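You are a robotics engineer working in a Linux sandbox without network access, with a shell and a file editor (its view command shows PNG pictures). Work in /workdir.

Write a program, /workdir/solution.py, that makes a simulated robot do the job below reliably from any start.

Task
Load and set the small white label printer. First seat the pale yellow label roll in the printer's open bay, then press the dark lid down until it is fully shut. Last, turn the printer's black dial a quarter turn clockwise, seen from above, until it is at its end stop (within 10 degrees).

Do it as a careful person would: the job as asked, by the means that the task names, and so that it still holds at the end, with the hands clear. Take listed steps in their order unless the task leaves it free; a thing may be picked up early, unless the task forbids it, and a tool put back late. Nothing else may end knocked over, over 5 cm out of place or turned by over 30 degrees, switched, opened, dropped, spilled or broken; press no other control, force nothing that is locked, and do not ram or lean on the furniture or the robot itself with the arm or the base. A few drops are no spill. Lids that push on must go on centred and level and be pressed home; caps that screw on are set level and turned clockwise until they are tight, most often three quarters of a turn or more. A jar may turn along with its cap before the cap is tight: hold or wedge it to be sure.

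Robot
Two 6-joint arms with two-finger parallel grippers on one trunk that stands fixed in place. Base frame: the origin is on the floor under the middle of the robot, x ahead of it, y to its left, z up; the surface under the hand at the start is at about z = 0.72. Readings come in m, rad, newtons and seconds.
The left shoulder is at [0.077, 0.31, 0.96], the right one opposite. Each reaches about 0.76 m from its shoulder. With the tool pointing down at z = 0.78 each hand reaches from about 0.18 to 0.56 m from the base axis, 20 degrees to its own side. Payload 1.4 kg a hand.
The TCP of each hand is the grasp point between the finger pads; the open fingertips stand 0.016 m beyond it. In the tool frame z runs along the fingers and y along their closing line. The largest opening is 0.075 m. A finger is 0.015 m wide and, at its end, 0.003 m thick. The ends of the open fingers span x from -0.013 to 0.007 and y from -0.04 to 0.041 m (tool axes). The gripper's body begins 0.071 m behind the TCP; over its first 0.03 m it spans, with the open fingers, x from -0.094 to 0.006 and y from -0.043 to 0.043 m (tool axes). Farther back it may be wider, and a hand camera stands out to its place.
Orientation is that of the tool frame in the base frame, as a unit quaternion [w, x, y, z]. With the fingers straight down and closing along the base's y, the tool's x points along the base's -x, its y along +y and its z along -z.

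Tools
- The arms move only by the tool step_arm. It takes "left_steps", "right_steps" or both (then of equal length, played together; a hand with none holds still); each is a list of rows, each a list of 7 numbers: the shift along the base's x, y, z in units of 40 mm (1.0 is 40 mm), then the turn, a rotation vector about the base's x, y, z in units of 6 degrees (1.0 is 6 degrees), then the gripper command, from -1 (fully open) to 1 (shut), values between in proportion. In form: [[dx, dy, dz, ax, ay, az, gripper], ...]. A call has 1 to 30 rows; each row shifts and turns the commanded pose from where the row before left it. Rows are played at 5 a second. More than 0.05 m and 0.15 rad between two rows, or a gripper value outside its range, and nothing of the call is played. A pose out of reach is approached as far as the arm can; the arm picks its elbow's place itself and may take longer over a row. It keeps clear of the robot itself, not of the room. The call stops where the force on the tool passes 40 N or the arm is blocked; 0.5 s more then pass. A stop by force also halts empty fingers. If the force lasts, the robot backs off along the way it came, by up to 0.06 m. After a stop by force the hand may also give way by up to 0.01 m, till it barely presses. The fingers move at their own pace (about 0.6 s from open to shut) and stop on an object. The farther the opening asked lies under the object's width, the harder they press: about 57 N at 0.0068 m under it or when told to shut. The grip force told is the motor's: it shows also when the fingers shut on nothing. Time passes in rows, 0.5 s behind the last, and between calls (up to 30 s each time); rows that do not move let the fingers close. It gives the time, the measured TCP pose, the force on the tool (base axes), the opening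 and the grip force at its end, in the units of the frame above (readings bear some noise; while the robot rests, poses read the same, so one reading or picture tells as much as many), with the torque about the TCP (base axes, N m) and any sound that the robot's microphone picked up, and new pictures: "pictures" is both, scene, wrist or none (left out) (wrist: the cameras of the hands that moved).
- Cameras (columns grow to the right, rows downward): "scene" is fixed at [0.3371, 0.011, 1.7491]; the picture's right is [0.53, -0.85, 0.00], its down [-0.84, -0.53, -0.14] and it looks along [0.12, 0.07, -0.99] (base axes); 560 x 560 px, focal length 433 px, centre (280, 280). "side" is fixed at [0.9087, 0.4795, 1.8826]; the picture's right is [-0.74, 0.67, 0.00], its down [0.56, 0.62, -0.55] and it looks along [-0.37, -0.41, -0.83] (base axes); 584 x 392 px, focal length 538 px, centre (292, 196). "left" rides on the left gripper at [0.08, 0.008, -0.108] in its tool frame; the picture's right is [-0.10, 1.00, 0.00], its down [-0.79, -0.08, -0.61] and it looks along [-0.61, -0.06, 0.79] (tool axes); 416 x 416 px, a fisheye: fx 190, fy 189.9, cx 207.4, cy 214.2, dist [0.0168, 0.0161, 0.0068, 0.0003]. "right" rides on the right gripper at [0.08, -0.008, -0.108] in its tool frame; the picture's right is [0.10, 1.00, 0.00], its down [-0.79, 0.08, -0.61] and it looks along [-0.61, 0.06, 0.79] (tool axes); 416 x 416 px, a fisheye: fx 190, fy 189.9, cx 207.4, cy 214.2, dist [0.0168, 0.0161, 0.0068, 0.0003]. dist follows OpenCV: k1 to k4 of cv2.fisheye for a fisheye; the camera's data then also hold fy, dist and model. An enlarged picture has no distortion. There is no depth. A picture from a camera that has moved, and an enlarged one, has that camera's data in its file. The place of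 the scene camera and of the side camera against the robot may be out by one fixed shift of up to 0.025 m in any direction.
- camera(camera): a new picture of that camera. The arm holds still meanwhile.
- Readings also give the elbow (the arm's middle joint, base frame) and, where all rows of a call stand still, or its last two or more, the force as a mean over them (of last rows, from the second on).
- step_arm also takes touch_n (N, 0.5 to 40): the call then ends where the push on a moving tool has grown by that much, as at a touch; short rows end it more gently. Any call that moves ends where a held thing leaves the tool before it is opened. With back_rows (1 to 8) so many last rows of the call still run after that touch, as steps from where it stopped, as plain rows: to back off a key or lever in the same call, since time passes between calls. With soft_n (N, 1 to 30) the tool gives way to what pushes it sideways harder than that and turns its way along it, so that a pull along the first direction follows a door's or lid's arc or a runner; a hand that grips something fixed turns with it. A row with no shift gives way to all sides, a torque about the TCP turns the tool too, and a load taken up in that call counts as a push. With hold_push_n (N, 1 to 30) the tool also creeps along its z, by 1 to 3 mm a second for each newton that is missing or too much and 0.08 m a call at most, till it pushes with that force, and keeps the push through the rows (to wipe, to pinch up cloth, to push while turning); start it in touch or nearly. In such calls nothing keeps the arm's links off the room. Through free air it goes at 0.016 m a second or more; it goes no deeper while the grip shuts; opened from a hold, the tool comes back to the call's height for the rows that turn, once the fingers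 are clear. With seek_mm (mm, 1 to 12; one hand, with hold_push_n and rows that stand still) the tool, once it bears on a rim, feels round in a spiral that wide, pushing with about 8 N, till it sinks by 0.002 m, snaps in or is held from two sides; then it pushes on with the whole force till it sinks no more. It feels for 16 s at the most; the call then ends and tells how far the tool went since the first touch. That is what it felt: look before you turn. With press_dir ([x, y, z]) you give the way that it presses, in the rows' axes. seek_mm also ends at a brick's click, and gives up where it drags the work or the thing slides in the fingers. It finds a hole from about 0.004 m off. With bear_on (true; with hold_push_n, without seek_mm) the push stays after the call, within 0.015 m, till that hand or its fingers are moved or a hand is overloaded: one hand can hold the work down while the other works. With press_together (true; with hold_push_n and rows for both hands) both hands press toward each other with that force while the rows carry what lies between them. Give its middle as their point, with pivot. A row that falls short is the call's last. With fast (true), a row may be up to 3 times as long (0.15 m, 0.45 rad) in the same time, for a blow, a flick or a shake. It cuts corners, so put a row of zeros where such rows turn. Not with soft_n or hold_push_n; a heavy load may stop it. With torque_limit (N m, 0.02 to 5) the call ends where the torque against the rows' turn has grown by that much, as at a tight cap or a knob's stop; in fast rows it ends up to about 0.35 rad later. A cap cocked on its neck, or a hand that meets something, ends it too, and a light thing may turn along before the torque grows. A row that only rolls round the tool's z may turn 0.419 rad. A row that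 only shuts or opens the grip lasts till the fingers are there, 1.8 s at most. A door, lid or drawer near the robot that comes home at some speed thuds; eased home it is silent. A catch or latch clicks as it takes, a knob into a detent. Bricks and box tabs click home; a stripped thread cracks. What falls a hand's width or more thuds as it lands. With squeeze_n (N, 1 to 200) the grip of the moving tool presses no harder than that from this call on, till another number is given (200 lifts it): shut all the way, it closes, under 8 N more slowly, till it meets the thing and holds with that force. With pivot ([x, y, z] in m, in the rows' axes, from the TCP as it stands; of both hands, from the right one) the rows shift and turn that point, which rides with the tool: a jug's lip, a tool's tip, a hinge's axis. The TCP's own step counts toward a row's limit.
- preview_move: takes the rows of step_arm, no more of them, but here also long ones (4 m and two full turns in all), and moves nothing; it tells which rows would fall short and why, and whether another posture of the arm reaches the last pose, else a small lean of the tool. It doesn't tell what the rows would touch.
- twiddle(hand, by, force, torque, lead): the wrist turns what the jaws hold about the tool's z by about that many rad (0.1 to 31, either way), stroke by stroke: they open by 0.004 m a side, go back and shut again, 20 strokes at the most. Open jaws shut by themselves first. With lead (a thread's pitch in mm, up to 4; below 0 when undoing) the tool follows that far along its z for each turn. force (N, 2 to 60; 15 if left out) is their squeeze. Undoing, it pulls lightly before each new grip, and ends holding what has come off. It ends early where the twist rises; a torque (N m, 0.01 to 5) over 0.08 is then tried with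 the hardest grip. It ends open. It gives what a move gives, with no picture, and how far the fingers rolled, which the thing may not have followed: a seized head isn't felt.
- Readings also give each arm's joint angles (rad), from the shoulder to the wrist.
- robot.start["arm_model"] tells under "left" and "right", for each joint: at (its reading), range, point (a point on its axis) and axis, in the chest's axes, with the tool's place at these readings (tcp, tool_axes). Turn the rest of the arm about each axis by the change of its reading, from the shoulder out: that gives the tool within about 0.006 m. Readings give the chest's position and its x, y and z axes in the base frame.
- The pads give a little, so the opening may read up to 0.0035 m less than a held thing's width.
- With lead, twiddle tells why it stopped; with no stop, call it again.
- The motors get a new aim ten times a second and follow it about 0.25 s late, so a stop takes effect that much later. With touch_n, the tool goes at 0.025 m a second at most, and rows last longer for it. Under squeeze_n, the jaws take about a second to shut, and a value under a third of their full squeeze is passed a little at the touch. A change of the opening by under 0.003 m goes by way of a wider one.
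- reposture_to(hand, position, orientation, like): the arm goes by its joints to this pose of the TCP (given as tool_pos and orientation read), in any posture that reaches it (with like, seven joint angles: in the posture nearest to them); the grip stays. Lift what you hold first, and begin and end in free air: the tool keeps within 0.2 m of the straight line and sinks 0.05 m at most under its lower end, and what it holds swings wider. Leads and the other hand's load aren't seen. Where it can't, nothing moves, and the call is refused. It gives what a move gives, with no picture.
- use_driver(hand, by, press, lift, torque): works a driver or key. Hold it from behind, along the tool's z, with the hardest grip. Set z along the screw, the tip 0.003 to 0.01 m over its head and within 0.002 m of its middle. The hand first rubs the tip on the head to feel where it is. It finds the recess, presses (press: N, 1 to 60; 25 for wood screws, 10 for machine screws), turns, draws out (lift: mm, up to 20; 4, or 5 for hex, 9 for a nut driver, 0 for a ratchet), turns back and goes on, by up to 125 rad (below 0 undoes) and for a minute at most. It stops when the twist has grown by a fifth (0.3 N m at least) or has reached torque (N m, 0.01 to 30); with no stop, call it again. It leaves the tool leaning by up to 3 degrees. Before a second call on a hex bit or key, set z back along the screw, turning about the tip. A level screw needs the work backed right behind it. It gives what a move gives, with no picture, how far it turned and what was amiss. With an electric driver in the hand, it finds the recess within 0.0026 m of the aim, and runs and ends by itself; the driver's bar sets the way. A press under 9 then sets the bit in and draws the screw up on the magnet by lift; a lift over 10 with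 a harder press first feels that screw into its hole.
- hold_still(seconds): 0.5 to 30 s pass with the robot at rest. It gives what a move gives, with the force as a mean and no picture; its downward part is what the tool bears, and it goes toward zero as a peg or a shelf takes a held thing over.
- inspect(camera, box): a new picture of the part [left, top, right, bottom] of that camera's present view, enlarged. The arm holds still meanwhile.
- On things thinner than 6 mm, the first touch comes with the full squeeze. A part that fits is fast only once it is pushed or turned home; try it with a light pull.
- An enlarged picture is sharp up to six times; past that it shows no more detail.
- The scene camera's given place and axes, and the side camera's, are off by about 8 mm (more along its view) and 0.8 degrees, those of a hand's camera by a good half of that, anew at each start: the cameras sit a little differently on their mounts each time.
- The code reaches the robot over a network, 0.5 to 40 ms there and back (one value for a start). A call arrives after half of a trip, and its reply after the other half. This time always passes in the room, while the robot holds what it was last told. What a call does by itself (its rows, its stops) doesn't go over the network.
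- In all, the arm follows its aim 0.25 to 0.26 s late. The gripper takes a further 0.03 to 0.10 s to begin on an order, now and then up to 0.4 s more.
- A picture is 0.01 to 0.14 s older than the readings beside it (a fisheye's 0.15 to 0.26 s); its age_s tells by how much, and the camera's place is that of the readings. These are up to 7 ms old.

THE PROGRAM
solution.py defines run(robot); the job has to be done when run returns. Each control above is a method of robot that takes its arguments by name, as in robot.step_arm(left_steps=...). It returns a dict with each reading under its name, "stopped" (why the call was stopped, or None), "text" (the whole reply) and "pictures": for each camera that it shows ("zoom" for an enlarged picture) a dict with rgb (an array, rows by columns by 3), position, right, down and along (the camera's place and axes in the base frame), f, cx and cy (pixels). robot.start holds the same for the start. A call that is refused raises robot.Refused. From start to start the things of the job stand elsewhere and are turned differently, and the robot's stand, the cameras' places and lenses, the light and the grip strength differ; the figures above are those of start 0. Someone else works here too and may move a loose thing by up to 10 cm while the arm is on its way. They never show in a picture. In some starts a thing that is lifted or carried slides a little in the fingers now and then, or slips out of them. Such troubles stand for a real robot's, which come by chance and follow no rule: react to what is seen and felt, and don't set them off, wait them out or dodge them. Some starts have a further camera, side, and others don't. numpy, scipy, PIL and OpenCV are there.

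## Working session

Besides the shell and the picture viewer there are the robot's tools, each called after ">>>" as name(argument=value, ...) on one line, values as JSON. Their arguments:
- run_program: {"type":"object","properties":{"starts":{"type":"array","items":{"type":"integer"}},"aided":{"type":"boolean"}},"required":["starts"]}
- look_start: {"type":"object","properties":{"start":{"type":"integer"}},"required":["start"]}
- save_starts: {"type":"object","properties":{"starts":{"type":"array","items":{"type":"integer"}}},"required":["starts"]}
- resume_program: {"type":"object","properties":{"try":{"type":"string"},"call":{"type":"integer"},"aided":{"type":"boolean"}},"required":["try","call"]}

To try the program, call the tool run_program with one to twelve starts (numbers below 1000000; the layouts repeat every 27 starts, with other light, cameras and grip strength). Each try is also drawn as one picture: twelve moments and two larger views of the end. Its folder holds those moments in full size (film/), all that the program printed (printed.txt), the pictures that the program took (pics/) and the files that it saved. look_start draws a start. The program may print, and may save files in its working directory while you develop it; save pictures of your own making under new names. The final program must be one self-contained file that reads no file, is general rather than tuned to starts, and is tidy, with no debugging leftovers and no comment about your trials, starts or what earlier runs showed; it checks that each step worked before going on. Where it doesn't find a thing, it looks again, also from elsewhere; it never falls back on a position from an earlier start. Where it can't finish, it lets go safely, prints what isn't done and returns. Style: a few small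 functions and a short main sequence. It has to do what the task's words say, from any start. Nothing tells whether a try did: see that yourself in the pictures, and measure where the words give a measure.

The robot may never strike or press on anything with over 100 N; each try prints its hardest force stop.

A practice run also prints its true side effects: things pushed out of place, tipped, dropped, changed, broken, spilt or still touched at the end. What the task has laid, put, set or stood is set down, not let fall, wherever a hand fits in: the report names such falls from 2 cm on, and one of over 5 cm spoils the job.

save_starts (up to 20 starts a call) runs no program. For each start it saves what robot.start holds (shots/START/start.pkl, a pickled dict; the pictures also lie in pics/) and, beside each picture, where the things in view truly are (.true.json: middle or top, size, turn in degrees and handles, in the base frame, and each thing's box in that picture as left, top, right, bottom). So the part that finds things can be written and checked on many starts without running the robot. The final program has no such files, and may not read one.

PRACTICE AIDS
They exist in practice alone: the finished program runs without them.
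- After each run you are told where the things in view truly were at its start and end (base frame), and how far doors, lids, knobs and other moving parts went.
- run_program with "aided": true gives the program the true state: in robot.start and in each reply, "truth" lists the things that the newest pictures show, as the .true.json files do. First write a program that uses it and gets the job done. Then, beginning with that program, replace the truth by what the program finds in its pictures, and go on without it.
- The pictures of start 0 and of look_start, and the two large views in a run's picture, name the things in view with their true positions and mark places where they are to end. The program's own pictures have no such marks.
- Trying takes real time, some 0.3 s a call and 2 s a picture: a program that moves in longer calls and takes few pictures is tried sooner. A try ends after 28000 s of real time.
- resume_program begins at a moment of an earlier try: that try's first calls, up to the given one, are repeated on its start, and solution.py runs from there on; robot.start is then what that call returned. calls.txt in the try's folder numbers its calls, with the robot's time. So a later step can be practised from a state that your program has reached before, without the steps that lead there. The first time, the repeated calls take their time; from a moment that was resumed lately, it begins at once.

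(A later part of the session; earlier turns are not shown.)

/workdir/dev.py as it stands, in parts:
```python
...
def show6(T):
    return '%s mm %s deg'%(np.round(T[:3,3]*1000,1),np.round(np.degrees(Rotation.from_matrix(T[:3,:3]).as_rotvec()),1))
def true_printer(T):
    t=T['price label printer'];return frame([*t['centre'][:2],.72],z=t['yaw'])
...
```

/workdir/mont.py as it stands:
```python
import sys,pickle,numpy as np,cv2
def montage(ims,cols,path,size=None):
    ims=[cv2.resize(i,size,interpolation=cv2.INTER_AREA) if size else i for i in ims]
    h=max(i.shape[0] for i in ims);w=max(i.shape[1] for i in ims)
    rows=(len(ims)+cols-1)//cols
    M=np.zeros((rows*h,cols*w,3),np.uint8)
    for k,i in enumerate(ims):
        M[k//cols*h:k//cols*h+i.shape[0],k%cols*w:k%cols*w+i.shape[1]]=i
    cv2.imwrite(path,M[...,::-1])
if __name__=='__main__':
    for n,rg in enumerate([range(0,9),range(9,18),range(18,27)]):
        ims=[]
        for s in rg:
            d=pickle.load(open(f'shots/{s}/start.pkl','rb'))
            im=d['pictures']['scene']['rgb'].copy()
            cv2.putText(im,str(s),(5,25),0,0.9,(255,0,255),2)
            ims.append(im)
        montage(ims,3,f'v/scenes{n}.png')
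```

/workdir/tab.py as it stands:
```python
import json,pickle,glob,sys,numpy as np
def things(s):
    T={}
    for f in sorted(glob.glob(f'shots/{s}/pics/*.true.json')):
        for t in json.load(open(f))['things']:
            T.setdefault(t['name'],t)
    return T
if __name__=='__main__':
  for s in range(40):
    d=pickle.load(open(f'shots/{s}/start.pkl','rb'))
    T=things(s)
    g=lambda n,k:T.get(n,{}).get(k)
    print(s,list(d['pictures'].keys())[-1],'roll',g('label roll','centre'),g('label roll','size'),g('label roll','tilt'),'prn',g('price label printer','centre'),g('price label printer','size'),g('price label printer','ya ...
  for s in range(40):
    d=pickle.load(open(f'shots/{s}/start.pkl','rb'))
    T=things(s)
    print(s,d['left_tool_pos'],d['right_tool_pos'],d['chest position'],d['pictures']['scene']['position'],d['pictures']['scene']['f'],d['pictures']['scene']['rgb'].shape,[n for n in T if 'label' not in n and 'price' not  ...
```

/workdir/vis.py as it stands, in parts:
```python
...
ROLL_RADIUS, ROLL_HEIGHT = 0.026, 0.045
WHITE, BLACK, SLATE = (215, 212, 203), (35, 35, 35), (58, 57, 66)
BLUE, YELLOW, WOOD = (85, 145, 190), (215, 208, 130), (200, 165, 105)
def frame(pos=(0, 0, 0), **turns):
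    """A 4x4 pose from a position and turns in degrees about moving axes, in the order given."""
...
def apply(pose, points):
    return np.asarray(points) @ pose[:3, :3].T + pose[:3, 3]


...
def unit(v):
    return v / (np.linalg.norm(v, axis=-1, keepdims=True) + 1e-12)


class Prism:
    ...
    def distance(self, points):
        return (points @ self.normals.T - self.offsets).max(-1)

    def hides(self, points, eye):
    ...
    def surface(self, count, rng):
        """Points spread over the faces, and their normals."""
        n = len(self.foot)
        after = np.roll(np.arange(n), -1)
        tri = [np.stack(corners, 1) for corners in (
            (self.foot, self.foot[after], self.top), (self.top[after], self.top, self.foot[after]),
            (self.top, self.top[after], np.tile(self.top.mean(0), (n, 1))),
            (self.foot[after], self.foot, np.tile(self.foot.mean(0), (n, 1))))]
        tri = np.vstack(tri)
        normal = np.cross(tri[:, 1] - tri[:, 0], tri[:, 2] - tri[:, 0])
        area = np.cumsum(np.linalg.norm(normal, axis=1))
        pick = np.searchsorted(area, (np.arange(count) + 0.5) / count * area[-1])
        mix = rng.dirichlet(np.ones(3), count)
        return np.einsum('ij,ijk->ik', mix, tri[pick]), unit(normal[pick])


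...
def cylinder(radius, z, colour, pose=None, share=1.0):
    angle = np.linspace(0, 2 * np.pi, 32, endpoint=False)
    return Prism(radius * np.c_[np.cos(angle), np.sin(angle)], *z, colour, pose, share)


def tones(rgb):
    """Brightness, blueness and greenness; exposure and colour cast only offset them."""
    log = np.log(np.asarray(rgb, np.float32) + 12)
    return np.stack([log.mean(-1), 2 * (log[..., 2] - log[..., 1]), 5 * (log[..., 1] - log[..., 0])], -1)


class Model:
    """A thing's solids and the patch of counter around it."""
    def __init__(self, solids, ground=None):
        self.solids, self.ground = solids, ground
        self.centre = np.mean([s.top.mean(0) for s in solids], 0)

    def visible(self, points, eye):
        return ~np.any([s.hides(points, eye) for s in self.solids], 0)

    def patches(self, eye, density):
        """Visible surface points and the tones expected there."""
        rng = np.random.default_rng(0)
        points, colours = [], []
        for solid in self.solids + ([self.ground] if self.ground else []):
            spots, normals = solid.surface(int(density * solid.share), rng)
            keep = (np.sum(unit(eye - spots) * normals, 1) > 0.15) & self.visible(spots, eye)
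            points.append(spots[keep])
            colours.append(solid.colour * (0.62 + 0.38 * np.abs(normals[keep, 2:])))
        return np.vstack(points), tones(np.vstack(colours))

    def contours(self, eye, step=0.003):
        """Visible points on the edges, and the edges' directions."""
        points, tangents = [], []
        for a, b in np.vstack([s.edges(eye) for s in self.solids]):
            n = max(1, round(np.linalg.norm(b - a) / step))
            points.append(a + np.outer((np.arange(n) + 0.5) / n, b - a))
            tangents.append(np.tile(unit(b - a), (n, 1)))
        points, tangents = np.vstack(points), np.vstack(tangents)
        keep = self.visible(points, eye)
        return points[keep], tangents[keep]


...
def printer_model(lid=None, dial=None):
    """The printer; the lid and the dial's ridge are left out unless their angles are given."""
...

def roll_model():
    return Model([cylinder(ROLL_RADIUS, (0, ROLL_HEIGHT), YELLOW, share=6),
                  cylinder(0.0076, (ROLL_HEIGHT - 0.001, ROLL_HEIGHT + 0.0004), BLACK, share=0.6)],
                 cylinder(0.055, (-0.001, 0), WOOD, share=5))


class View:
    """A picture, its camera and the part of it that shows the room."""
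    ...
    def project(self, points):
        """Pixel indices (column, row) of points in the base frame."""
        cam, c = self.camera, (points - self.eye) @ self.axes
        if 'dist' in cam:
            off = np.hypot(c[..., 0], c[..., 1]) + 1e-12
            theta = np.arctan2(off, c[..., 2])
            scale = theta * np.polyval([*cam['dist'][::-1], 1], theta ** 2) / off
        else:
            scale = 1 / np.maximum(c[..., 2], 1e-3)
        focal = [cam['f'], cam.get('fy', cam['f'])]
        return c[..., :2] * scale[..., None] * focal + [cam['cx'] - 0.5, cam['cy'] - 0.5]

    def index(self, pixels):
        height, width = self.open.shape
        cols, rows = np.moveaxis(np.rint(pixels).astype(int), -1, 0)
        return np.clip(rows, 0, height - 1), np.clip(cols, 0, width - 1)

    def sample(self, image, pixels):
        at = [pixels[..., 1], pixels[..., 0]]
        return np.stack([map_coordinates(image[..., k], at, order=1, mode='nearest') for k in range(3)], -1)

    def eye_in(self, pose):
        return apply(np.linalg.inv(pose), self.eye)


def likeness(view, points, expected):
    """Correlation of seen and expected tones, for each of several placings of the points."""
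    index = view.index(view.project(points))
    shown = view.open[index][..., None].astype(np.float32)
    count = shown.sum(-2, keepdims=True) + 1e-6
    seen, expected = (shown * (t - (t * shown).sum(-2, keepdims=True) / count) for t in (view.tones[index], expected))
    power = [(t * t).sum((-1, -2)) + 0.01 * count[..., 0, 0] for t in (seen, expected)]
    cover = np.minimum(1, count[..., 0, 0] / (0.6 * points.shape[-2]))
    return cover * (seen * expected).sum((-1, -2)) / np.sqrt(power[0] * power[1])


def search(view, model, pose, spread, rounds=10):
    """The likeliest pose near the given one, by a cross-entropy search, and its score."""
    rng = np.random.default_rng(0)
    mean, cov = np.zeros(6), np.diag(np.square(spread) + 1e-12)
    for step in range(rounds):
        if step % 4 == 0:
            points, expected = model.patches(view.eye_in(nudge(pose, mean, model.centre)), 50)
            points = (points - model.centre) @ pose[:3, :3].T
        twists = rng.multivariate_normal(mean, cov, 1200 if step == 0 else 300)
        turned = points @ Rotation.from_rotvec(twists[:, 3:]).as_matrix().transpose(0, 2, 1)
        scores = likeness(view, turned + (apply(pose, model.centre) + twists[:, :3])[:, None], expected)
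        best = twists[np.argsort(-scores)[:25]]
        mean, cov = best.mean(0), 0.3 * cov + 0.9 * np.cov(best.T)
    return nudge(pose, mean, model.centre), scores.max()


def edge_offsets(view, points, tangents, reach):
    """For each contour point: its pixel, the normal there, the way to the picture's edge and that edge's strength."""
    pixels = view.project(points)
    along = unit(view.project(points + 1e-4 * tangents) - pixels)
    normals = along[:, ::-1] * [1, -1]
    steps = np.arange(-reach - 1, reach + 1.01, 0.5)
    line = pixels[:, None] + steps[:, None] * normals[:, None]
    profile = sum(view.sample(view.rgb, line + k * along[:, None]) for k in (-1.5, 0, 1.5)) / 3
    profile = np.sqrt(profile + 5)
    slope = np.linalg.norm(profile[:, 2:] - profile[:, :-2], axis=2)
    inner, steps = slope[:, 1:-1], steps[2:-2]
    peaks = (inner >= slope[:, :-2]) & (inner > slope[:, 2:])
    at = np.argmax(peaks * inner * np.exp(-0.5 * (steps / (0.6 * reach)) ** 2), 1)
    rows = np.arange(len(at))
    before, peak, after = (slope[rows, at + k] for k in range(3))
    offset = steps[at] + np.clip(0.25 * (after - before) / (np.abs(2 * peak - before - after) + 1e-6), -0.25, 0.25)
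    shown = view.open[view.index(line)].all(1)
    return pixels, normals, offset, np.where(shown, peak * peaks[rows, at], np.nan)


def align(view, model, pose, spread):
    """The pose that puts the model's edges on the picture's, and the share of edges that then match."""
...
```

View /workdir/v/z.png

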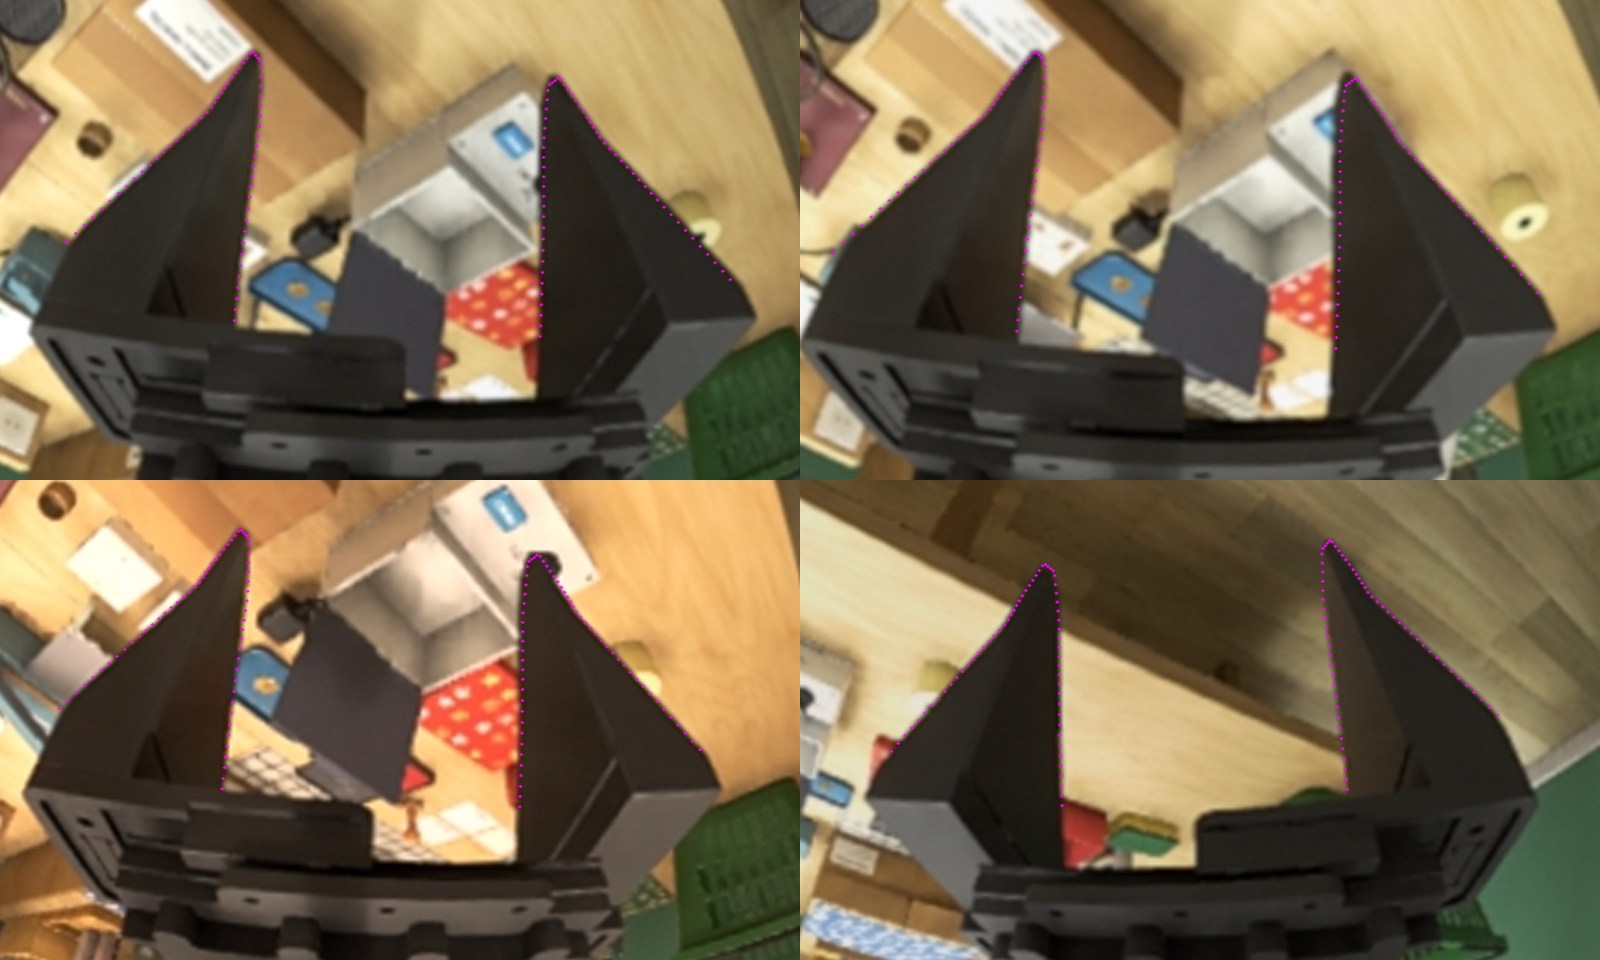

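```bash
cd /workdir; python3 - <<'E'
s=open('vis.py').read()
s=s.replace('''        return (points @ self.normals.T - self.offsets).max(-1)
''','''        beyond = points @ self.normals.T - self.offsets
        side, end = beyond[..., :-2].max(-1), beyond[..., -2:].max(-1)
        return np.where((side > 0) & (end > 0), np.hypot(side, end), np.maximum(side, end))
''')
s=s.replace('''def roll_model():
    return Model([cylinder(ROLL_RADIUS, (0, ROLL_HEIGHT), YELLOW, share=6),
                  cylinder(0.0076, (ROLL_HEIGHT - 0.001, ROLL_HEIGHT + 0.0004), BLACK, share=0.6)],
                 cylinder(0.055, (-0.001, 0), WOOD, share=5))
''','''def roll_model(ground=WOOD, lying=False):
    """The roll about its middle, standing or lying along its x, on a ground of that colour or in the air."""
    half, pose = ROLL_HEIGHT / 2, frame(y=90 * lying)
    ends = [cylinder(0.0076, z, BLACK, pose, 0.5) for z in ((half, half + 0.0004), (-half - 0.0004, -half))]
    below = ROLL_RADIUS if lying else half
    return Model([cylinder(ROLL_RADIUS, (-half, half), YELLOW, pose, 7), *ends],
                 ground and cylinder(0.052, (-below - 0.001, -below), ground, share=5))
''')
s=s.replace("self.centre = np.mean([s.top.mean(0) for s in solids], 0)","self.centre = np.mean([np.vstack([s.foot, s.top]).mean(0) for s in solids], 0)")
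s=s.replace('''def edge_offsets(''','''def scan(view, model, spots, headings, count=4):
    """The best few poses among the spots and headings, no two at the same place."""
    spots = spots[view.open[view.index(view.project(spots))] > 0]
    found = []
    cells = np.unique(np.floor(spots[:, :2] / 0.2), axis=0, return_inverse=True)[1].ravel()
    for cell, heading in itertools.product(np.unique(cells), headings):
        group = spots[cells == cell]
        turn = frame(group.mean(0), z=heading)
        points, expected = model.patches(view.eye_in(turn), 16)
        scores = likeness(view, points @ turn[:3, :3].T + group[:, None], expected)
        found += [(scores[i], group[i], heading) for i in np.argsort(-scores)[:3]]
    poses = []
    for _, spot, heading in sorted(found, key=lambda f: -f[0]):
        if len(poses) < count and all(np.linalg.norm(spot - p[:3, 3]) > 0.03 for p in poses):
            poses.append(frame(spot, z=heading))
    return poses


def grid(centre, half, step):
    xs, ys = (np.arange(c - h, c + h + 1e-9, step) for c, h in zip(centre, np.broadcast_to(half, 2)))
    return np.array([(x, y, centre[2]) for x in xs for y in ys])


def edge_offsets(''')
open('vis.py','w').write(s)
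E
cat > t4.py <<'E'
from dev import *
from tab import things
import sys
M=printer_model(105);Rm=roll_model()
for s in range(0,40):
    d=pickle.load(open(f'shots/{s}/start.pkl','rb'));T=things(s)
    for c in ('scene','side'):
        if c=='side' and s%4:continue
        v=View(d['pictures'][c]);t=time.time()
        res=[]
        for p in scan(v,M,grid((.52,0,.72),(.34,.5),.016),range(0,360,20),3):
            p,sc=search(v,M,p,[.01,.01,0,0,0,.15],8);res.append((sc,p))
        res.sort(key=lambda r:-r[0]);p,q=align(v,M,res[0][1],[.01,.01,.015,.01,.01,.05])
        t1=time.time()-t
        e=np.linalg.inv(true_printer(T))@p
        rr=[]
        for r in scan(v,Rm,grid((.52,0,.7425),(.34,.5),.006),[0],4):
            r,sc=search(v,Rm,r,[.005,.005,0,0,0,0],5);r,qq=align(v,Rm,r,[.004,.004,.004,0,0,0]);rr.append((sc,qq,r))
        rr.sort(key=lambda r:-r[0])
        print(s,c,np.round([r[0] for r in res],2),'q %.2f'%q,np.round((p-true_printer(T))[:3,3]*1000),'%.1f'%np.degrees(np.arctan2(e[1,0],e[0,0])),'| roll',[(round(float(a),2),round(float(b),2)) for a,b,_ in rr[:3]],np.round((rr[0][2][:3,3]-T['label roll']['centre'])*1000),'t %.1f %.1f'%(t1,time.time()-t-t1))
E
python3 t4.py
```

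```text
Still running in the background as job /tmp/bash_jobs.1000/ad1e3e4659f1 (pid 1668).
```

```bash
cat /tmp/bash_jobs.1000/ad1e3e4659f1/stdout; cat /tmp/bash_jobs.1000/ad1e3e4659f1/stderr; top -bn1 | head -12
```

```text
top - 19:40:06 up  1:04,  0 users,  load average: 1.27, 1.03, 0.77
Tasks: 76 total, 2 running, 74 sleep, 0 d-sleep, 0 stopped, 0 zombie
%Cpu(s): 50.0 us,  2.4 sy,  0.0 ni, 47.6 id,  0.0 wa,  0.0 hi,  0.0 si,  0.0 st 
MiB Mem :   3987.3 total,   3578.3 free,    421.1 used,    205.3 buff/cache     
MiB Swap:      0.0 total,      0.0 free,      0.0 used.   3566.2 avail Mem 

  PID USER      PR  NI    VIRT    RES    SHR S  %CPU  %MEM     TIME+ COMMAND
 1672 agent     20   0  506392 120004  47116 R 103.1   2.9   9:45.36 python3.13
    1 root      10 -10   67440  13220  10048 S   0.0   0.3   0:19.57 process_a+
    2 root      20   0       0      0      0 S   0.0   0.0   0:00.00 kthreadd
    3 root      20   0       0      0      0 S   0.0   0.0   0:00.00 pool_work+
    4 root       0 -20       0      0      0 I   0.0   0.0   0:00.00 kworker/R+
```

```bash
cd /workdir; sleep 200; cat /tmp/bash_jobs.1000/ad1e3e4659f1/stdout; cat /tmp/bash_jobs.1000/ad1e3e4659f1/rc
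```

```text
0 scene [0.89 0.89 0.54] q 0.84 [ 10. -10.  16.] -0.5 | roll [(0.58, 0.98), (0.5, 0.58), (0.39, 0.39)] [17. -6.  0.] t 13.9 2.2
0 side [0.8  0.6  0.58] q 0.82 [-3. -2.  7.] -0.1 | roll [(0.42, 0.88), (0.41, 0.58), (0.38, 0.53)] [-3. -1. -0.] t 12.6 2.5
1 scene [0.9  0.61 0.59] q 0.83 [-1.  1. 16.] 0.5 | roll [(0.68, 0.92), (0.48, 0.52), (0.48, 0.38)] [0. 4. 1.] t 12.4 2.0
2 scene [0.82 0.63 0.56] q 0.83 [ 4. 17.  9.] 0.4 | roll [(0.65, 0.95), (0.4, 0.55), (0.36, 0.42)] [ 5. 18.  1.] t 12.9 2.2
3 scene [0.82 0.7  0.63] q 0.82 [-21.   4.  -1.] 1.0 | roll [(0.66, 0.93), (0.38, 0.43), (0.34, 0.35)] [-22.   7.   1.] t 12.5 2.3
4 scene [0.86 0.62 0.5 ] q 0.85 [12. 13. 10.] -0.2 | roll [(0.63, 0.97), (0.41, 0.39), (0.38, 0.61)] [15. 16.  1.] t 11.5 2.2
4 side [0.8  0.8  0.55] q 0.84 [-10.   5.   7.] 0.2 | roll [(0.47, 1.0), (0.36, 0.45), (0.36, 0.47)] [-13.   5.   1.] t 11.1 2.2
5 scene [0.87 0.65 0.65] q 0.77 [  6. -18.   2.] 0.2 | roll [(0.58, 0.93), (0.41, 0.47), (0.38, 0.43)] [  7. -15.   0.] t 10.7 2.1
6 scene [0.87 0.65 0.59] q 0.79 [ 9.  6. 11.] 0.0 | roll [(0.49, 0.95), (0.38, 0.44), (0.34, 0.5)] [14. 10.  0.] t 12.7 2.4
7 scene [0.86 0.6  0.23] q 0.76 [ 3. -1. -6.] 0.2 | roll [(0.59, 0.95), (0.55, 0.51), (0.39, 0.71)] [2. 1. 0.] t 10.0 2.2
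8 scene [0.87 0.65 0.64] q 0.79 [ 12. -27.   8.] -0.3 | roll [(0.5, 0.97), (0.41, 0.49), (0.36, 0.64)] [ 20. -23.   0.] t 10.6 2.2
8 side [0.8  0.64 0.62] q 0.83 [ -6. -16.   4.] -0.3 | roll [(0.42, 0.95), (0.38, 0.5), (0.37, 0.41)] [ -4. -15.  -0.] t 13.2 2.5
9 scene [0.89 0.53 0.27] q 0.80 [-14. -14.  11.] 0.3 | roll [(0.64, 0.92), (0.4, 0.27), (0.37, 0.45)] [-15. -14.   1.] t 11.2 2.0
10 scene [0.82 0.64 0.63] q 0.74 [-11. -15.   5.] -0.2 | roll [(0.55, 0.98), (0.44, 0.13), (0.38, 0.48)] [ -8. -12.   1.] t 10.8 2.2
11 scene [0.88 0.65 0.65] q 0.81 [15. 11.  7.] 0.4 | roll [(0.55, 0.9), (0.44, 0.29), (0.43, 0.24)] [15. 15. -0.] t 13.6 2.4
12 scene [0.79 0.56 0.49] q 0.81 [  0. -20.  -7.] 0.2 | roll [(0.55, 0.95), (0.38, 0.51), (0.37, 0.78)] [  1. -15.   0.] t 13.3 2.3
12 side [0.84 0.63 0.6 ] q 0.83 [-8.  2. -5.] 0.6 | roll [(0.41, 0.94), (0.37, 0.42), (0.37, 0.41)] [-10.  -1.  -0.] t 10.8 2.3
13 scene [0.88 0.66 0.65] q 0.76 [26. -3. 10.] 0.3 | roll [(0.39, 0.45), (0.38, 0.6), (0.38, 0.88)] [ -60. -117.    1.] t 12.8 2.3
14 scene [0.87 0.64 0.59] q 0.79 [  1. -10.  -0.] -0.0 | roll [(0.51, 0.96), (0.49, 0.39), (0.45, 0.46)] [ 2. -8. -0.] t 11.9 3.0
15 scene [0.74 0.53 0.48] q 0.61 [2. 7. 4.] 0.0 | roll [(0.63, 0.96), (0.46, 0.3), (0.44, 0.29)] [3. 8. 1.] t 10.2 2.5
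16 scene [0.87 0.64 0.5 ] q 0.82 [11. -8.  7.] 0.3 | roll [(0.6, 0.9), (0.47, 0.26), (0.4, 0.35)] [10. -6.  1.] t 14.0 2.4
16 side [0.83 0.68 0.64] q 0.78 [ -3. -11.   6.] 0.2 | roll [(0.41, 0.98), (0.4, 0.55), (0.38, 0.46)] [ -4. -12.   1.] t 10.8 2.1
17 scene [0.87 0.66 0.66] q 0.72 [ 8. -2.  7.] -0.1 | roll [(0.56, 0.94), (0.38, 0.49), (0.36, 0.54)] [13.  1.  0.] t 10.4 2.2
18 scene [0.83 0.58 0.38] q 0.78 [15. -1. -4.] -0.6 | roll [(0.53, 0.97), (0.39, 0.27), (0.38, 0.49)] [17.  1.  0.] t 12.4 2.4
19 scene [0.86 0.66 0.57] q 0.77 [7. 9. 6.] -0.1 | roll [(0.54, 0.96), (0.49, 0.46), (0.4, 0.49)] [10.  9.  1.] t 10.9 2.3
20 scene [0.82 0.59 0.57] q 0.75 [ 6. -6. -8.] -0.3 | roll [(0.72, 0.97), (0.58, 0.2), (0.44, 0.44)] [ 9. -3.  1.] t 10.9 1.9
20 side [0.81 0.81 0.68] q 0.80 [ 18. -45.   2.] 0.6 | roll [(0.44, 0.89), (0.39, 0.22), (0.38, 0.47)] [ 19. -39.  -0.] t 11.9 2.2
21 scene [0.86 0.62 0.53] q 0.78 [-20.   3.  11.] -0.3 | roll [(0.73, 0.93), (0.39, 0.37), (0.38, 0.42)] [-13.   6.   1.] t 12.3 2.1
22 scene [0.86 0.63 0.58] q 0.70 [-7.  0. 18.] 0.3 | roll [(0.64, 0.35), (0.63, 0.91), (0.4, 0.52)] [ 143. -767.    0.] t 11.1 2.4
23 scene [0.86 0.65 0.64] q 0.80 [-12.  11.   5.] 0.1 | roll [(0.57, 0.96), (0.51, 0.53), (0.48, 0.5)] [-9. 14.  1.] t 10.9 2.2
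24 scene [0.87 0.73 0.59] q 0.86 [17. -6.  8.] -0.1 | roll [(0.63, 0.9), (0.45, 0.4), (0.44, 0.23)] [20. -4.  1.] t 13.1 2.1
24 side [0.83 0.83 0.7 ] q 0.80 [ 23. -12.   4.] 1.1 | roll [(0.47, 0.99), (0.4, 0.45), (0.36, 0.4)] [ 21. -12.   1.] t 10.5 2.2
25 scene [0.91 0.46 0.46] q 0.77 [20. -4. 10.] -0.1 | roll [(0.55, 0.97), (0.48, 0.32), (0.43, 0.44)] [21.  0.  0.] t 12.2 2.2
26 scene [0.9  0.64 0.64] q 0.89 [-2.  7.  4.] 0.5 | roll [(0.67, 0.47), (0.52, 0.92), (0.51, 0.18)] [ 284. -541.    0.] t 12.2 2.4
27 scene [0.86 0.71 0.71] q 0.74 [11. -6.  3.] -0.0 | roll [(0.53, 0.97), (0.39, 0.3), (0.37, 0.53)] [14. -5.  1.] t 10.0 2.3
28 scene [0.86 0.86 0.6 ] q 0.72 [-7.  5. -1.] 0.3 | roll [(0.67, 0.97), (0.42, 0.34), (0.39, 0.4)] [-7.  7.  1.] t 9.3 2.0
28 side [0.78 0.59 0.59] q 0.68 [-32.  15.   2.] -0.1 | roll [(0.43, 0.72), (0.38, 0.15), (0.38, 0.35)] [-30.  20.  -0.] t 12.8 2.7
29 scene [0.87 0.87 0.6 ] q 0.81 [10.  4. -9.] -0.1 | roll [(0.56, 0.31), (0.54, 0.96), (0.47, 0.36)] [  60. -649.    1.] t 11.0 2.0
30 scene [0.9  0.58 0.53] q 0.75 [17. 11. -2.] -0.5 | roll [(0.58, 0.95), (0.51, 0.83), (0.48, 0.49)] [20. 15.  0.] t 12.6 2.0
31 scene [0.9  0.63 0.54] q 0.83 [  4. -22. -11.] -0.5 | roll [(0.62, 0.96), (0.46, 0.53), (0.39, 0.73)] [  6. -22.   0.] t 13.0 2.2
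32 scene [0.88 0.64 0.63] q 0.82 [ -1. -14.   7.] -0.2 | roll [(0.5, 0.98), (0.39, 0.51), (0.37, 0.74)] [  5. -11.  -0.] t 12.9 2.6
32 side [0.8  0.63 0.63] q 0.80 [-2. -5. -2.] 0.1 | roll [(0.43, 0.96), (0.4, 0.51), (0.35, 0.44)] [ 0. -2.  1.] t 12.5 2.1
33 scene [0.83 0.72 0.71] q 0.77 [ -1. -10.  17.] 0.2 | roll [(0.61, 0.93), (0.41, 0.17), (0.39, 0.24)] [ -0. -11.   1.] t 9.9 1.9
34 scene [0.86 0.66 0.52] q 0.73 [  7. -13.  -5.] 0.8 | roll [(0.57, 0.97), (0.54, 0.47), (0.38, 0.58)] [  4. -11.   0.] t 10.6 2.0
35 scene [0.88 0.68 0.65] q 0.76 [12. -1.  7.] 0.2 | roll [(0.55, 0.97), (0.36, 0.57), (0.35, 0.45)] [17.  4.  1.] t 9.8 1.9
36 scene [0.91 0.54 0.51] q 0.83 [-22.  11.  -2.] -0.0 | roll [(0.63, 1.0), (0.47, 0.47), (0.45, 0.42)] [-23.  12.   0.] t 11.0 2.3
36 side [0.78 0.66 0.54] q 0.79 [ 6.  6. 14.] 0.9 | roll [(0.43, 0.78), (0.37, 0.35), (0.36, 0.45)] [-4.  3.  1.] t 11.5 2.4
37 scene [0.85 0.83 0.55] q 0.70 [-2.  5. 16.] 0.2 | roll [(0.56, 0.96), (0.56, 0.46), (0.51, 0.4)] [ 5.  9. -0.] t 12.1 2.1
38 scene [0.86 0.54 0.54] q 0.82 [-8. 13. -1.] 0.2 | roll [(0.66, 1.0), (0.42, 0.63), (0.4, 0.37)] [-7. 16.  1.] t 12.7 2.6
39 scene [0.85 0.69 0.62] q 0.74 [4. 2. 3.] 0.6 | roll [(0.55, 0.94), (0.43, 0.64), (0.38, 0.34)] [4. 5. 0.] t 12.3 2.6
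0
```

```bash
cd /workdir; python3 - <<'E'
s=open('vis.py').read()
s=s.replace('''        self.solids, self.ground = solids, ground
''','''        self.solids, self.ground, self.samples = solids, ground, {}
''')
a=s.index('    def patches(self, eye, density):');b=s.index('    def contours(')
s=s[:a]+'''    def patches(self, eye, density):
        """Visible surface points and the tones expected there."""
        if density not in self.samples:
            rng = np.random.default_rng(0)
            parts = [s.surface(int(density * s.share), rng) for s in self.solids + [self.ground] if s]
            self.samples[density] = [np.vstack(column) for column in zip(*parts)]
        points, normals, colours = self.samples[density]
        keep = np.flatnonzero(np.sum(unit(eye - points) * normals, 1) > 0.15)
        keep = keep[self.visible(points[keep], eye)]
        return points[keep], tones(colours[keep])

'''+s[b:]
s=s.replace('''        """Points spread over the faces, and their normals."""''','''        """Points spread over the faces, with their normals and colours; upright faces are shaded."""''')
s=s.replace('''        return np.einsum('ij,ijk->ik', mix, tri[pick]), unit(normal[pick])''','''        normal = unit(normal[pick])
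        return np.einsum('ij,ijk->ik', mix, tri[pick]), normal, self.colour * (0.62 + 0.38 * np.abs(normal[:, 2:]))''')
a=s.index('def likeness(');b=s.index('def search(')
s=s[:a]+'''def likeness(view, points, expected):
    """Agreement (up to 1) of seen and expected tones, for each of several placings of the points."""
    index = view.index(view.project(points.astype(np.float32)))
    shown = view.open.take(index).astype(np.float32)
    seen = view.tones.reshape(-1, 3).take(index, 0) * shown[..., None]
    count = shown.sum(1) + 1e-6
    seen_sum, expected_sum = np.ones(len(expected), np.float32) @ seen, shown @ expected
    seen = seen.reshape(len(seen), -1)
    both = seen @ expected.ravel() - (seen_sum * expected_sum).sum(1) / count
    power = np.einsum('ij,ij->i', seen, seen) + shown @ (expected ** 2).sum(1)
    power -= (seen_sum ** 2 + expected_sum ** 2).sum(1) / count
    return np.minimum(1, count / (0.6 * len(expected))) * 2 * both / (power + 0.01 * count)


'''+s[b:]
s=s.replace('''        cols, rows = np.moveaxis(np.rint(pixels).astype(int), -1, 0)
        return np.clip(rows, 0, height - 1), np.clip(cols, 0, width - 1)''','''        whole = np.clip(pixels + 0.5, 0, [width - 1, height - 1]).astype(np.int32)
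        return whole[..., 1] * width + whole[..., 0]''')
s=s.replace("view.open[view.index(view.project(spots))]","view.open.take(view.index(view.project(spots)))").replace("view.open[view.index(line)]","view.open.take(view.index(line))")
s=s.replace("cam, c = self.camera, (points - self.eye) @ self.axes","cam, c = self.camera, (points.reshape(-1, 3) - self.eye) @ self.axes")
s=s.replace("return c[..., :2] * scale[..., None] * focal + [cam['cx'] - 0.5, cam['cy'] - 0.5]","pixels = c[:, :2] * scale[:, None] * focal + [cam['cx'] - 0.5, cam['cy'] - 0.5]\n        return pixels.reshape(*points.shape[:-1], 2)")
s=s.replace("view.project(points.astype(np.float32))","view.project(points)")
open('vis.py','w').write(s)
E
cat > t5.py <<'E'
from dev import *
from tab import things
Rm=roll_model();crops=[]
def stats(v,r,tag):
    pts,nor,col=Rm.samples[50];keep=(np.sum(unit(v.eye_in(r)-pts)*nor,1)>.2)&Rm.visible(pts,v.eye_in(r))
    px=v.project(apply(r,pts));c=v.sample(v.rgb,px)
    rad=np.hypot(pts[:,0],pts[:,1])
    top=keep&(pts[:,2]>.022)&(rad>.011)&(rad<.023);side=keep&(np.abs(pts[:,2])<.018);gr=keep&(pts[:,2]<-.022)&(rad>.03);core=keep&(pts[:,2]>.0226)
    g=np.median(tones(c[gr]),0)
    print(tag,'wood',np.median(c[gr],0).round(),'sd',tones(c[gr]).std(0).round(2),'top',(np.median(tones(c[top]),0)-g).round(2),'side',(np.median(tones(c[side]),0)-g).round(2) if side.any() else None,'core',(np.mean(tones(c[core]),0)-g).round(2))
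for s in range(0,40,3):
    d=pickle.load(open(f'shots/{s}/start.pkl','rb'));T=things(s)
    for c in ('scene','side'):
        v=View(d['pictures'][c])
        r,sc=search(v,Rm,frame(T['label roll']['centre']),[.015,.015,0,0,0,0],8);r,q=align(v,Rm,r,[.004,.004,.004,0,0,0])
        stats(v,r,'%d %s %.2f %.2f'%(s,c,sc,q))
for s in (3,15):
    D=pickle.load(open(f'runs/005_start{s}/log.pkl','rb'))
    for e in D['log']:
        if e['tag'].startswith('roll'):
            v=View(e['pic']);r,sc=search(v,Rm,frame(D['truth']['label roll']['centre']),[.015,.015,.015,0,0,0],10);r,q=align(v,Rm,r,[.01,.01,.01,.05,.05,0]);stats(v,r,'%s %.2f %.2f'%(e['tag'],sc,q));print(show6(r))
print(tones(YELLOW)-tones(WOOD),tones(np.array(YELLOW)*.62)-tones(WOOD),tones(BLACK)-tones(WOOD))
E
python3 t5.py
```

```text
0 scene 0.56 0.98 wood [194. 167. 115.] sd [0.06 0.03 0.08] top [0.32 0.11 0.62] side [-0.21 -0.24  0.19] core [-0.45 -0.1   0.56]
0 side 0.43 0.88 wood [166. 139.  98.] sd [0.12 0.04 0.1 ] top [0.29 0.04 0.54] side [-0.59 -0.47 -0.1 ] core [-0.69  0.05  0.48]
3 scene 0.66 0.93 wood [183. 151. 101.] sd [0.12 0.03 0.11] top [0.31 0.02 0.63] side None core [-0.65  0.06  0.52]
3 side 0.45 0.77 wood [182. 154. 104.] sd [0.12 0.03 0.1 ] top [0.34 0.08 0.64] side [-0.25 -0.33 -0.  ] core [-0.52 -0.09  0.61]
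6 scene 0.49 0.95 wood [186. 159. 103.] sd [0.07 0.04 0.12] top [0.32 0.2  0.63] side [-0.25 -0.23  0.09] core [-0.64 -0.14  0.48]
6 side 0.40 0.98 wood [193. 156. 100.] sd [0.1  0.03 0.1 ] top [0.32 0.15 0.62] side [-0.55 -0.39 -0.09] core [-0.93 -0.09  0.19]
9 scene 0.64 0.92 wood [180. 152. 104.] sd [0.14 0.05 0.1 ] top [0.34 0.06 0.64] side None core [-0.7   0.32  0.49]
9 side 0.45 0.75 wood [184. 152.  96.] sd [0.17 0.04 0.09] top [0.44 0.16 0.83] side [-0.45 -0.36  0.06] core [-0.79 -0.11  0.42]
12 scene 0.56 0.95 wood [216. 185. 122.] sd [0.12 0.03 0.13] top [0.28 0.14 0.75] side [-0.68 -0.35  0.09] core [-0.66  0.06  0.62]
12 side 0.41 0.93 wood [151. 116.  72.] sd [0.3  0.23 0.27] top [ 0.4  -0.06  0.72] side [-0.15 -0.2   0.23] core [-0.56 -0.13  0.48]
15 scene 0.63 0.96 wood [150. 134.  90.] sd [0.11 0.05 0.11] top [0.36 0.14 0.59] side None core [-0.7   0.11  0.57]
15 side 0.40 0.99 wood [188. 165. 113.] sd [0.1  0.04 0.11] top [0.36 0.21 0.58] side [-0.48 -0.43 -0.16] core [-1.05 -0.14  0.5 ]
18 scene 0.53 0.97 wood [184. 147.  95.] sd [0.08 0.04 0.12] top [0.35 0.09 0.74] side [-0.2  -0.22  0.22] core [-0.72 -0.19  0.58]
18 side 0.47 0.84 wood [185. 151.  98.] sd [0.09 0.03 0.09] top [0.38 0.11 0.71] side [-0.23 -0.28  0.07] core [-0.48  0.03  0.62]
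21 scene 0.72 0.93 wood [160. 136.  92.] sd [0.09 0.05 0.09] top [0.35 0.03 0.67] side None core [-0.78 -0.09  0.65]
21 side 0.47 0.94 wood [188. 155. 104.] sd [0.12 0.05 0.09] top [ 0.36 -0.    0.65] side [-0.59 -0.4   0.1 ] core [-0.63 -0.15  0.54]
24 scene 0.64 0.89 wood [207. 177. 122.] sd [0.1  0.02 0.08] top [0.3  0.08 0.67] side None core [-0.7   0.03  0.51]
24 side 0.49 0.99 wood [159. 138.  94.] sd [0.11 0.04 0.09] top [0.35 0.09 0.65] side [-0.5  -0.39  0.04] core [-0.99  0.13  0.69]
27 scene 0.54 0.97 wood [190. 161. 108.] sd [0.1  0.04 0.14] top [0.32 0.1  0.65] side [-0.4  -0.27  0.12] core [-0.87  0.    0.53]
27 side 0.49 0.94 wood [190. 170. 117.] sd [0.12 0.03 0.12] top [0.29 0.06 0.61] side [-0.28 -0.32  0.  ] core [-0.66  0.07  0.63]
30 scene 0.57 0.95 wood [195. 167. 111.] sd [0.08 0.03 0.1 ] top [0.31 0.1  0.66] side [-0.16 -0.21  0.17] core [-0.51 -0.08  0.57]
30 side 0.46 0.96 wood [179. 140.  93.] sd [0.14 0.04 0.14] top [0.37 0.06 0.69] side [-0.56 -0.42  0.02] core [-0.89 -0.05  0.36]
33 scene 0.61 0.92 wood [189. 159. 103.] sd [0.1  0.04 0.1 ] top [0.31 0.08 0.65] side None core [-0.73  0.2   0.54]
33 side 0.48 0.92 wood [192. 161. 107.] sd [0.13 0.07 0.07] top [0.34 0.12 0.69] side [-0.27 -0.31  0.05] core [-1.06 -0.01  0.45]
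36 scene 0.63 1.00 wood [187. 143.  90.] sd [0.13 0.06 0.1 ] top [0.38 0.12 0.71] side None core [-0.95  0.    0.26]
36 side 0.44 0.77 wood [178. 145.  98.] sd [0.15 0.06 0.14] top [0.45 0.17 0.74] side [-0.39 -0.39  0.01] core [-0.57 -0.1   0.59]
39 scene 0.56 0.94 wood [246. 212. 144.] sd [0.09 0.04 0.14] top [0.2  0.44 0.71] side [-0.33 -0.22  0.24] core [-0.72  0.22  0.7 ]
39 side 0.49 0.98 wood [177. 152. 106.] sd [0.12 0.03 0.08] top [0.33 0.07 0.62] side [-0.53 -0.4   0.07] core [-0.79  0.02  0.55]
roll_far 0.49 0.62 wood [178. 143.  91.] sd [0.19 0.06 0.15] top [0.4  0.09 0.7 ] side [-0.26 -0.32  0.16] core [-0.75  0.07  0.42]
[621.1 213.4 746.9] mm [-0.7 -0.2 -0. ] deg
roll_far 0.60 0.67 wood [134. 108.  66.] sd [0.21 0.04 0.08] top [ 0.4  -0.08  0.65] side [-0.24 -0.31  0.18] core [-0.97  0.42  0.75]
[615.9 214.1 752.3] mm [-2.5 -1.6  0. ] deg
roll_near 0.54 0.73 wood [150. 120.  75.] sd [0.2  0.04 0.08] top [ 0.43 -0.07  0.68] side [-0.3  -0.32  0.17] core [-0.74 -0.2   0.62]
[614.9 217.8 750.8] mm [-1.3 -0.3  0. ] deg
roll_near 0.59 0.82 wood [144. 114.  70.] sd [0.21 0.04 0.07] top [ 0.37 -0.09  0.67] side [-0.29 -0.33  0.17] core [-0.89  0.39  0.69]
[612.7 218.4 752.5] mm [-2.8 -1.6  0. ] deg
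roll_far 0.48 0.83 wood [195. 159. 104.] sd [0.17 0.04 0.11] top [0.4  0.17 0.88] side [-0.27 -0.32  0.13] core [-0.65  0.04  0.49]
[594.4 153.7 746.1] mm [ 0.7 -0.3 -0. ] deg
roll_far 0.60 0.90 wood [143. 117.  77.] sd [0.18 0.04 0.05] top [ 0.45 -0.07  0.7 ] side [-0.26 -0.33  0.19] core [-0.88  0.37  0.76]
[589.7 155.2 750.8] mm [ 1.  -2.2 -0. ] deg
roll_near 0.52 0.98 wood [145. 119.  80.] sd [0.19 0.04 0.06] top [ 0.48 -0.04  0.7 ] side [-0.31 -0.33  0.19] core [-0.69 -0.24  0.6 ]
[588.7 153.4 749.2] mm [ 0.9 -1.3 -0. ] deg
roll_near 0.60 0.87 wood [140. 114.  76.] sd [0.2  0.04 0.06] top [ 0.48 -0.08  0.69] side [-0.26 -0.35  0.14] core [-0.73  0.38  0.72]
[587.4 154.1 750.2] mm [ 1.4 -1.7 -0. ] deg
[ 0.15983152 -0.04764938  0.74557066] [-0.27978134 -0.01242256  0.75056076] [-1.2481554   0.82795143  0.90218306]
```

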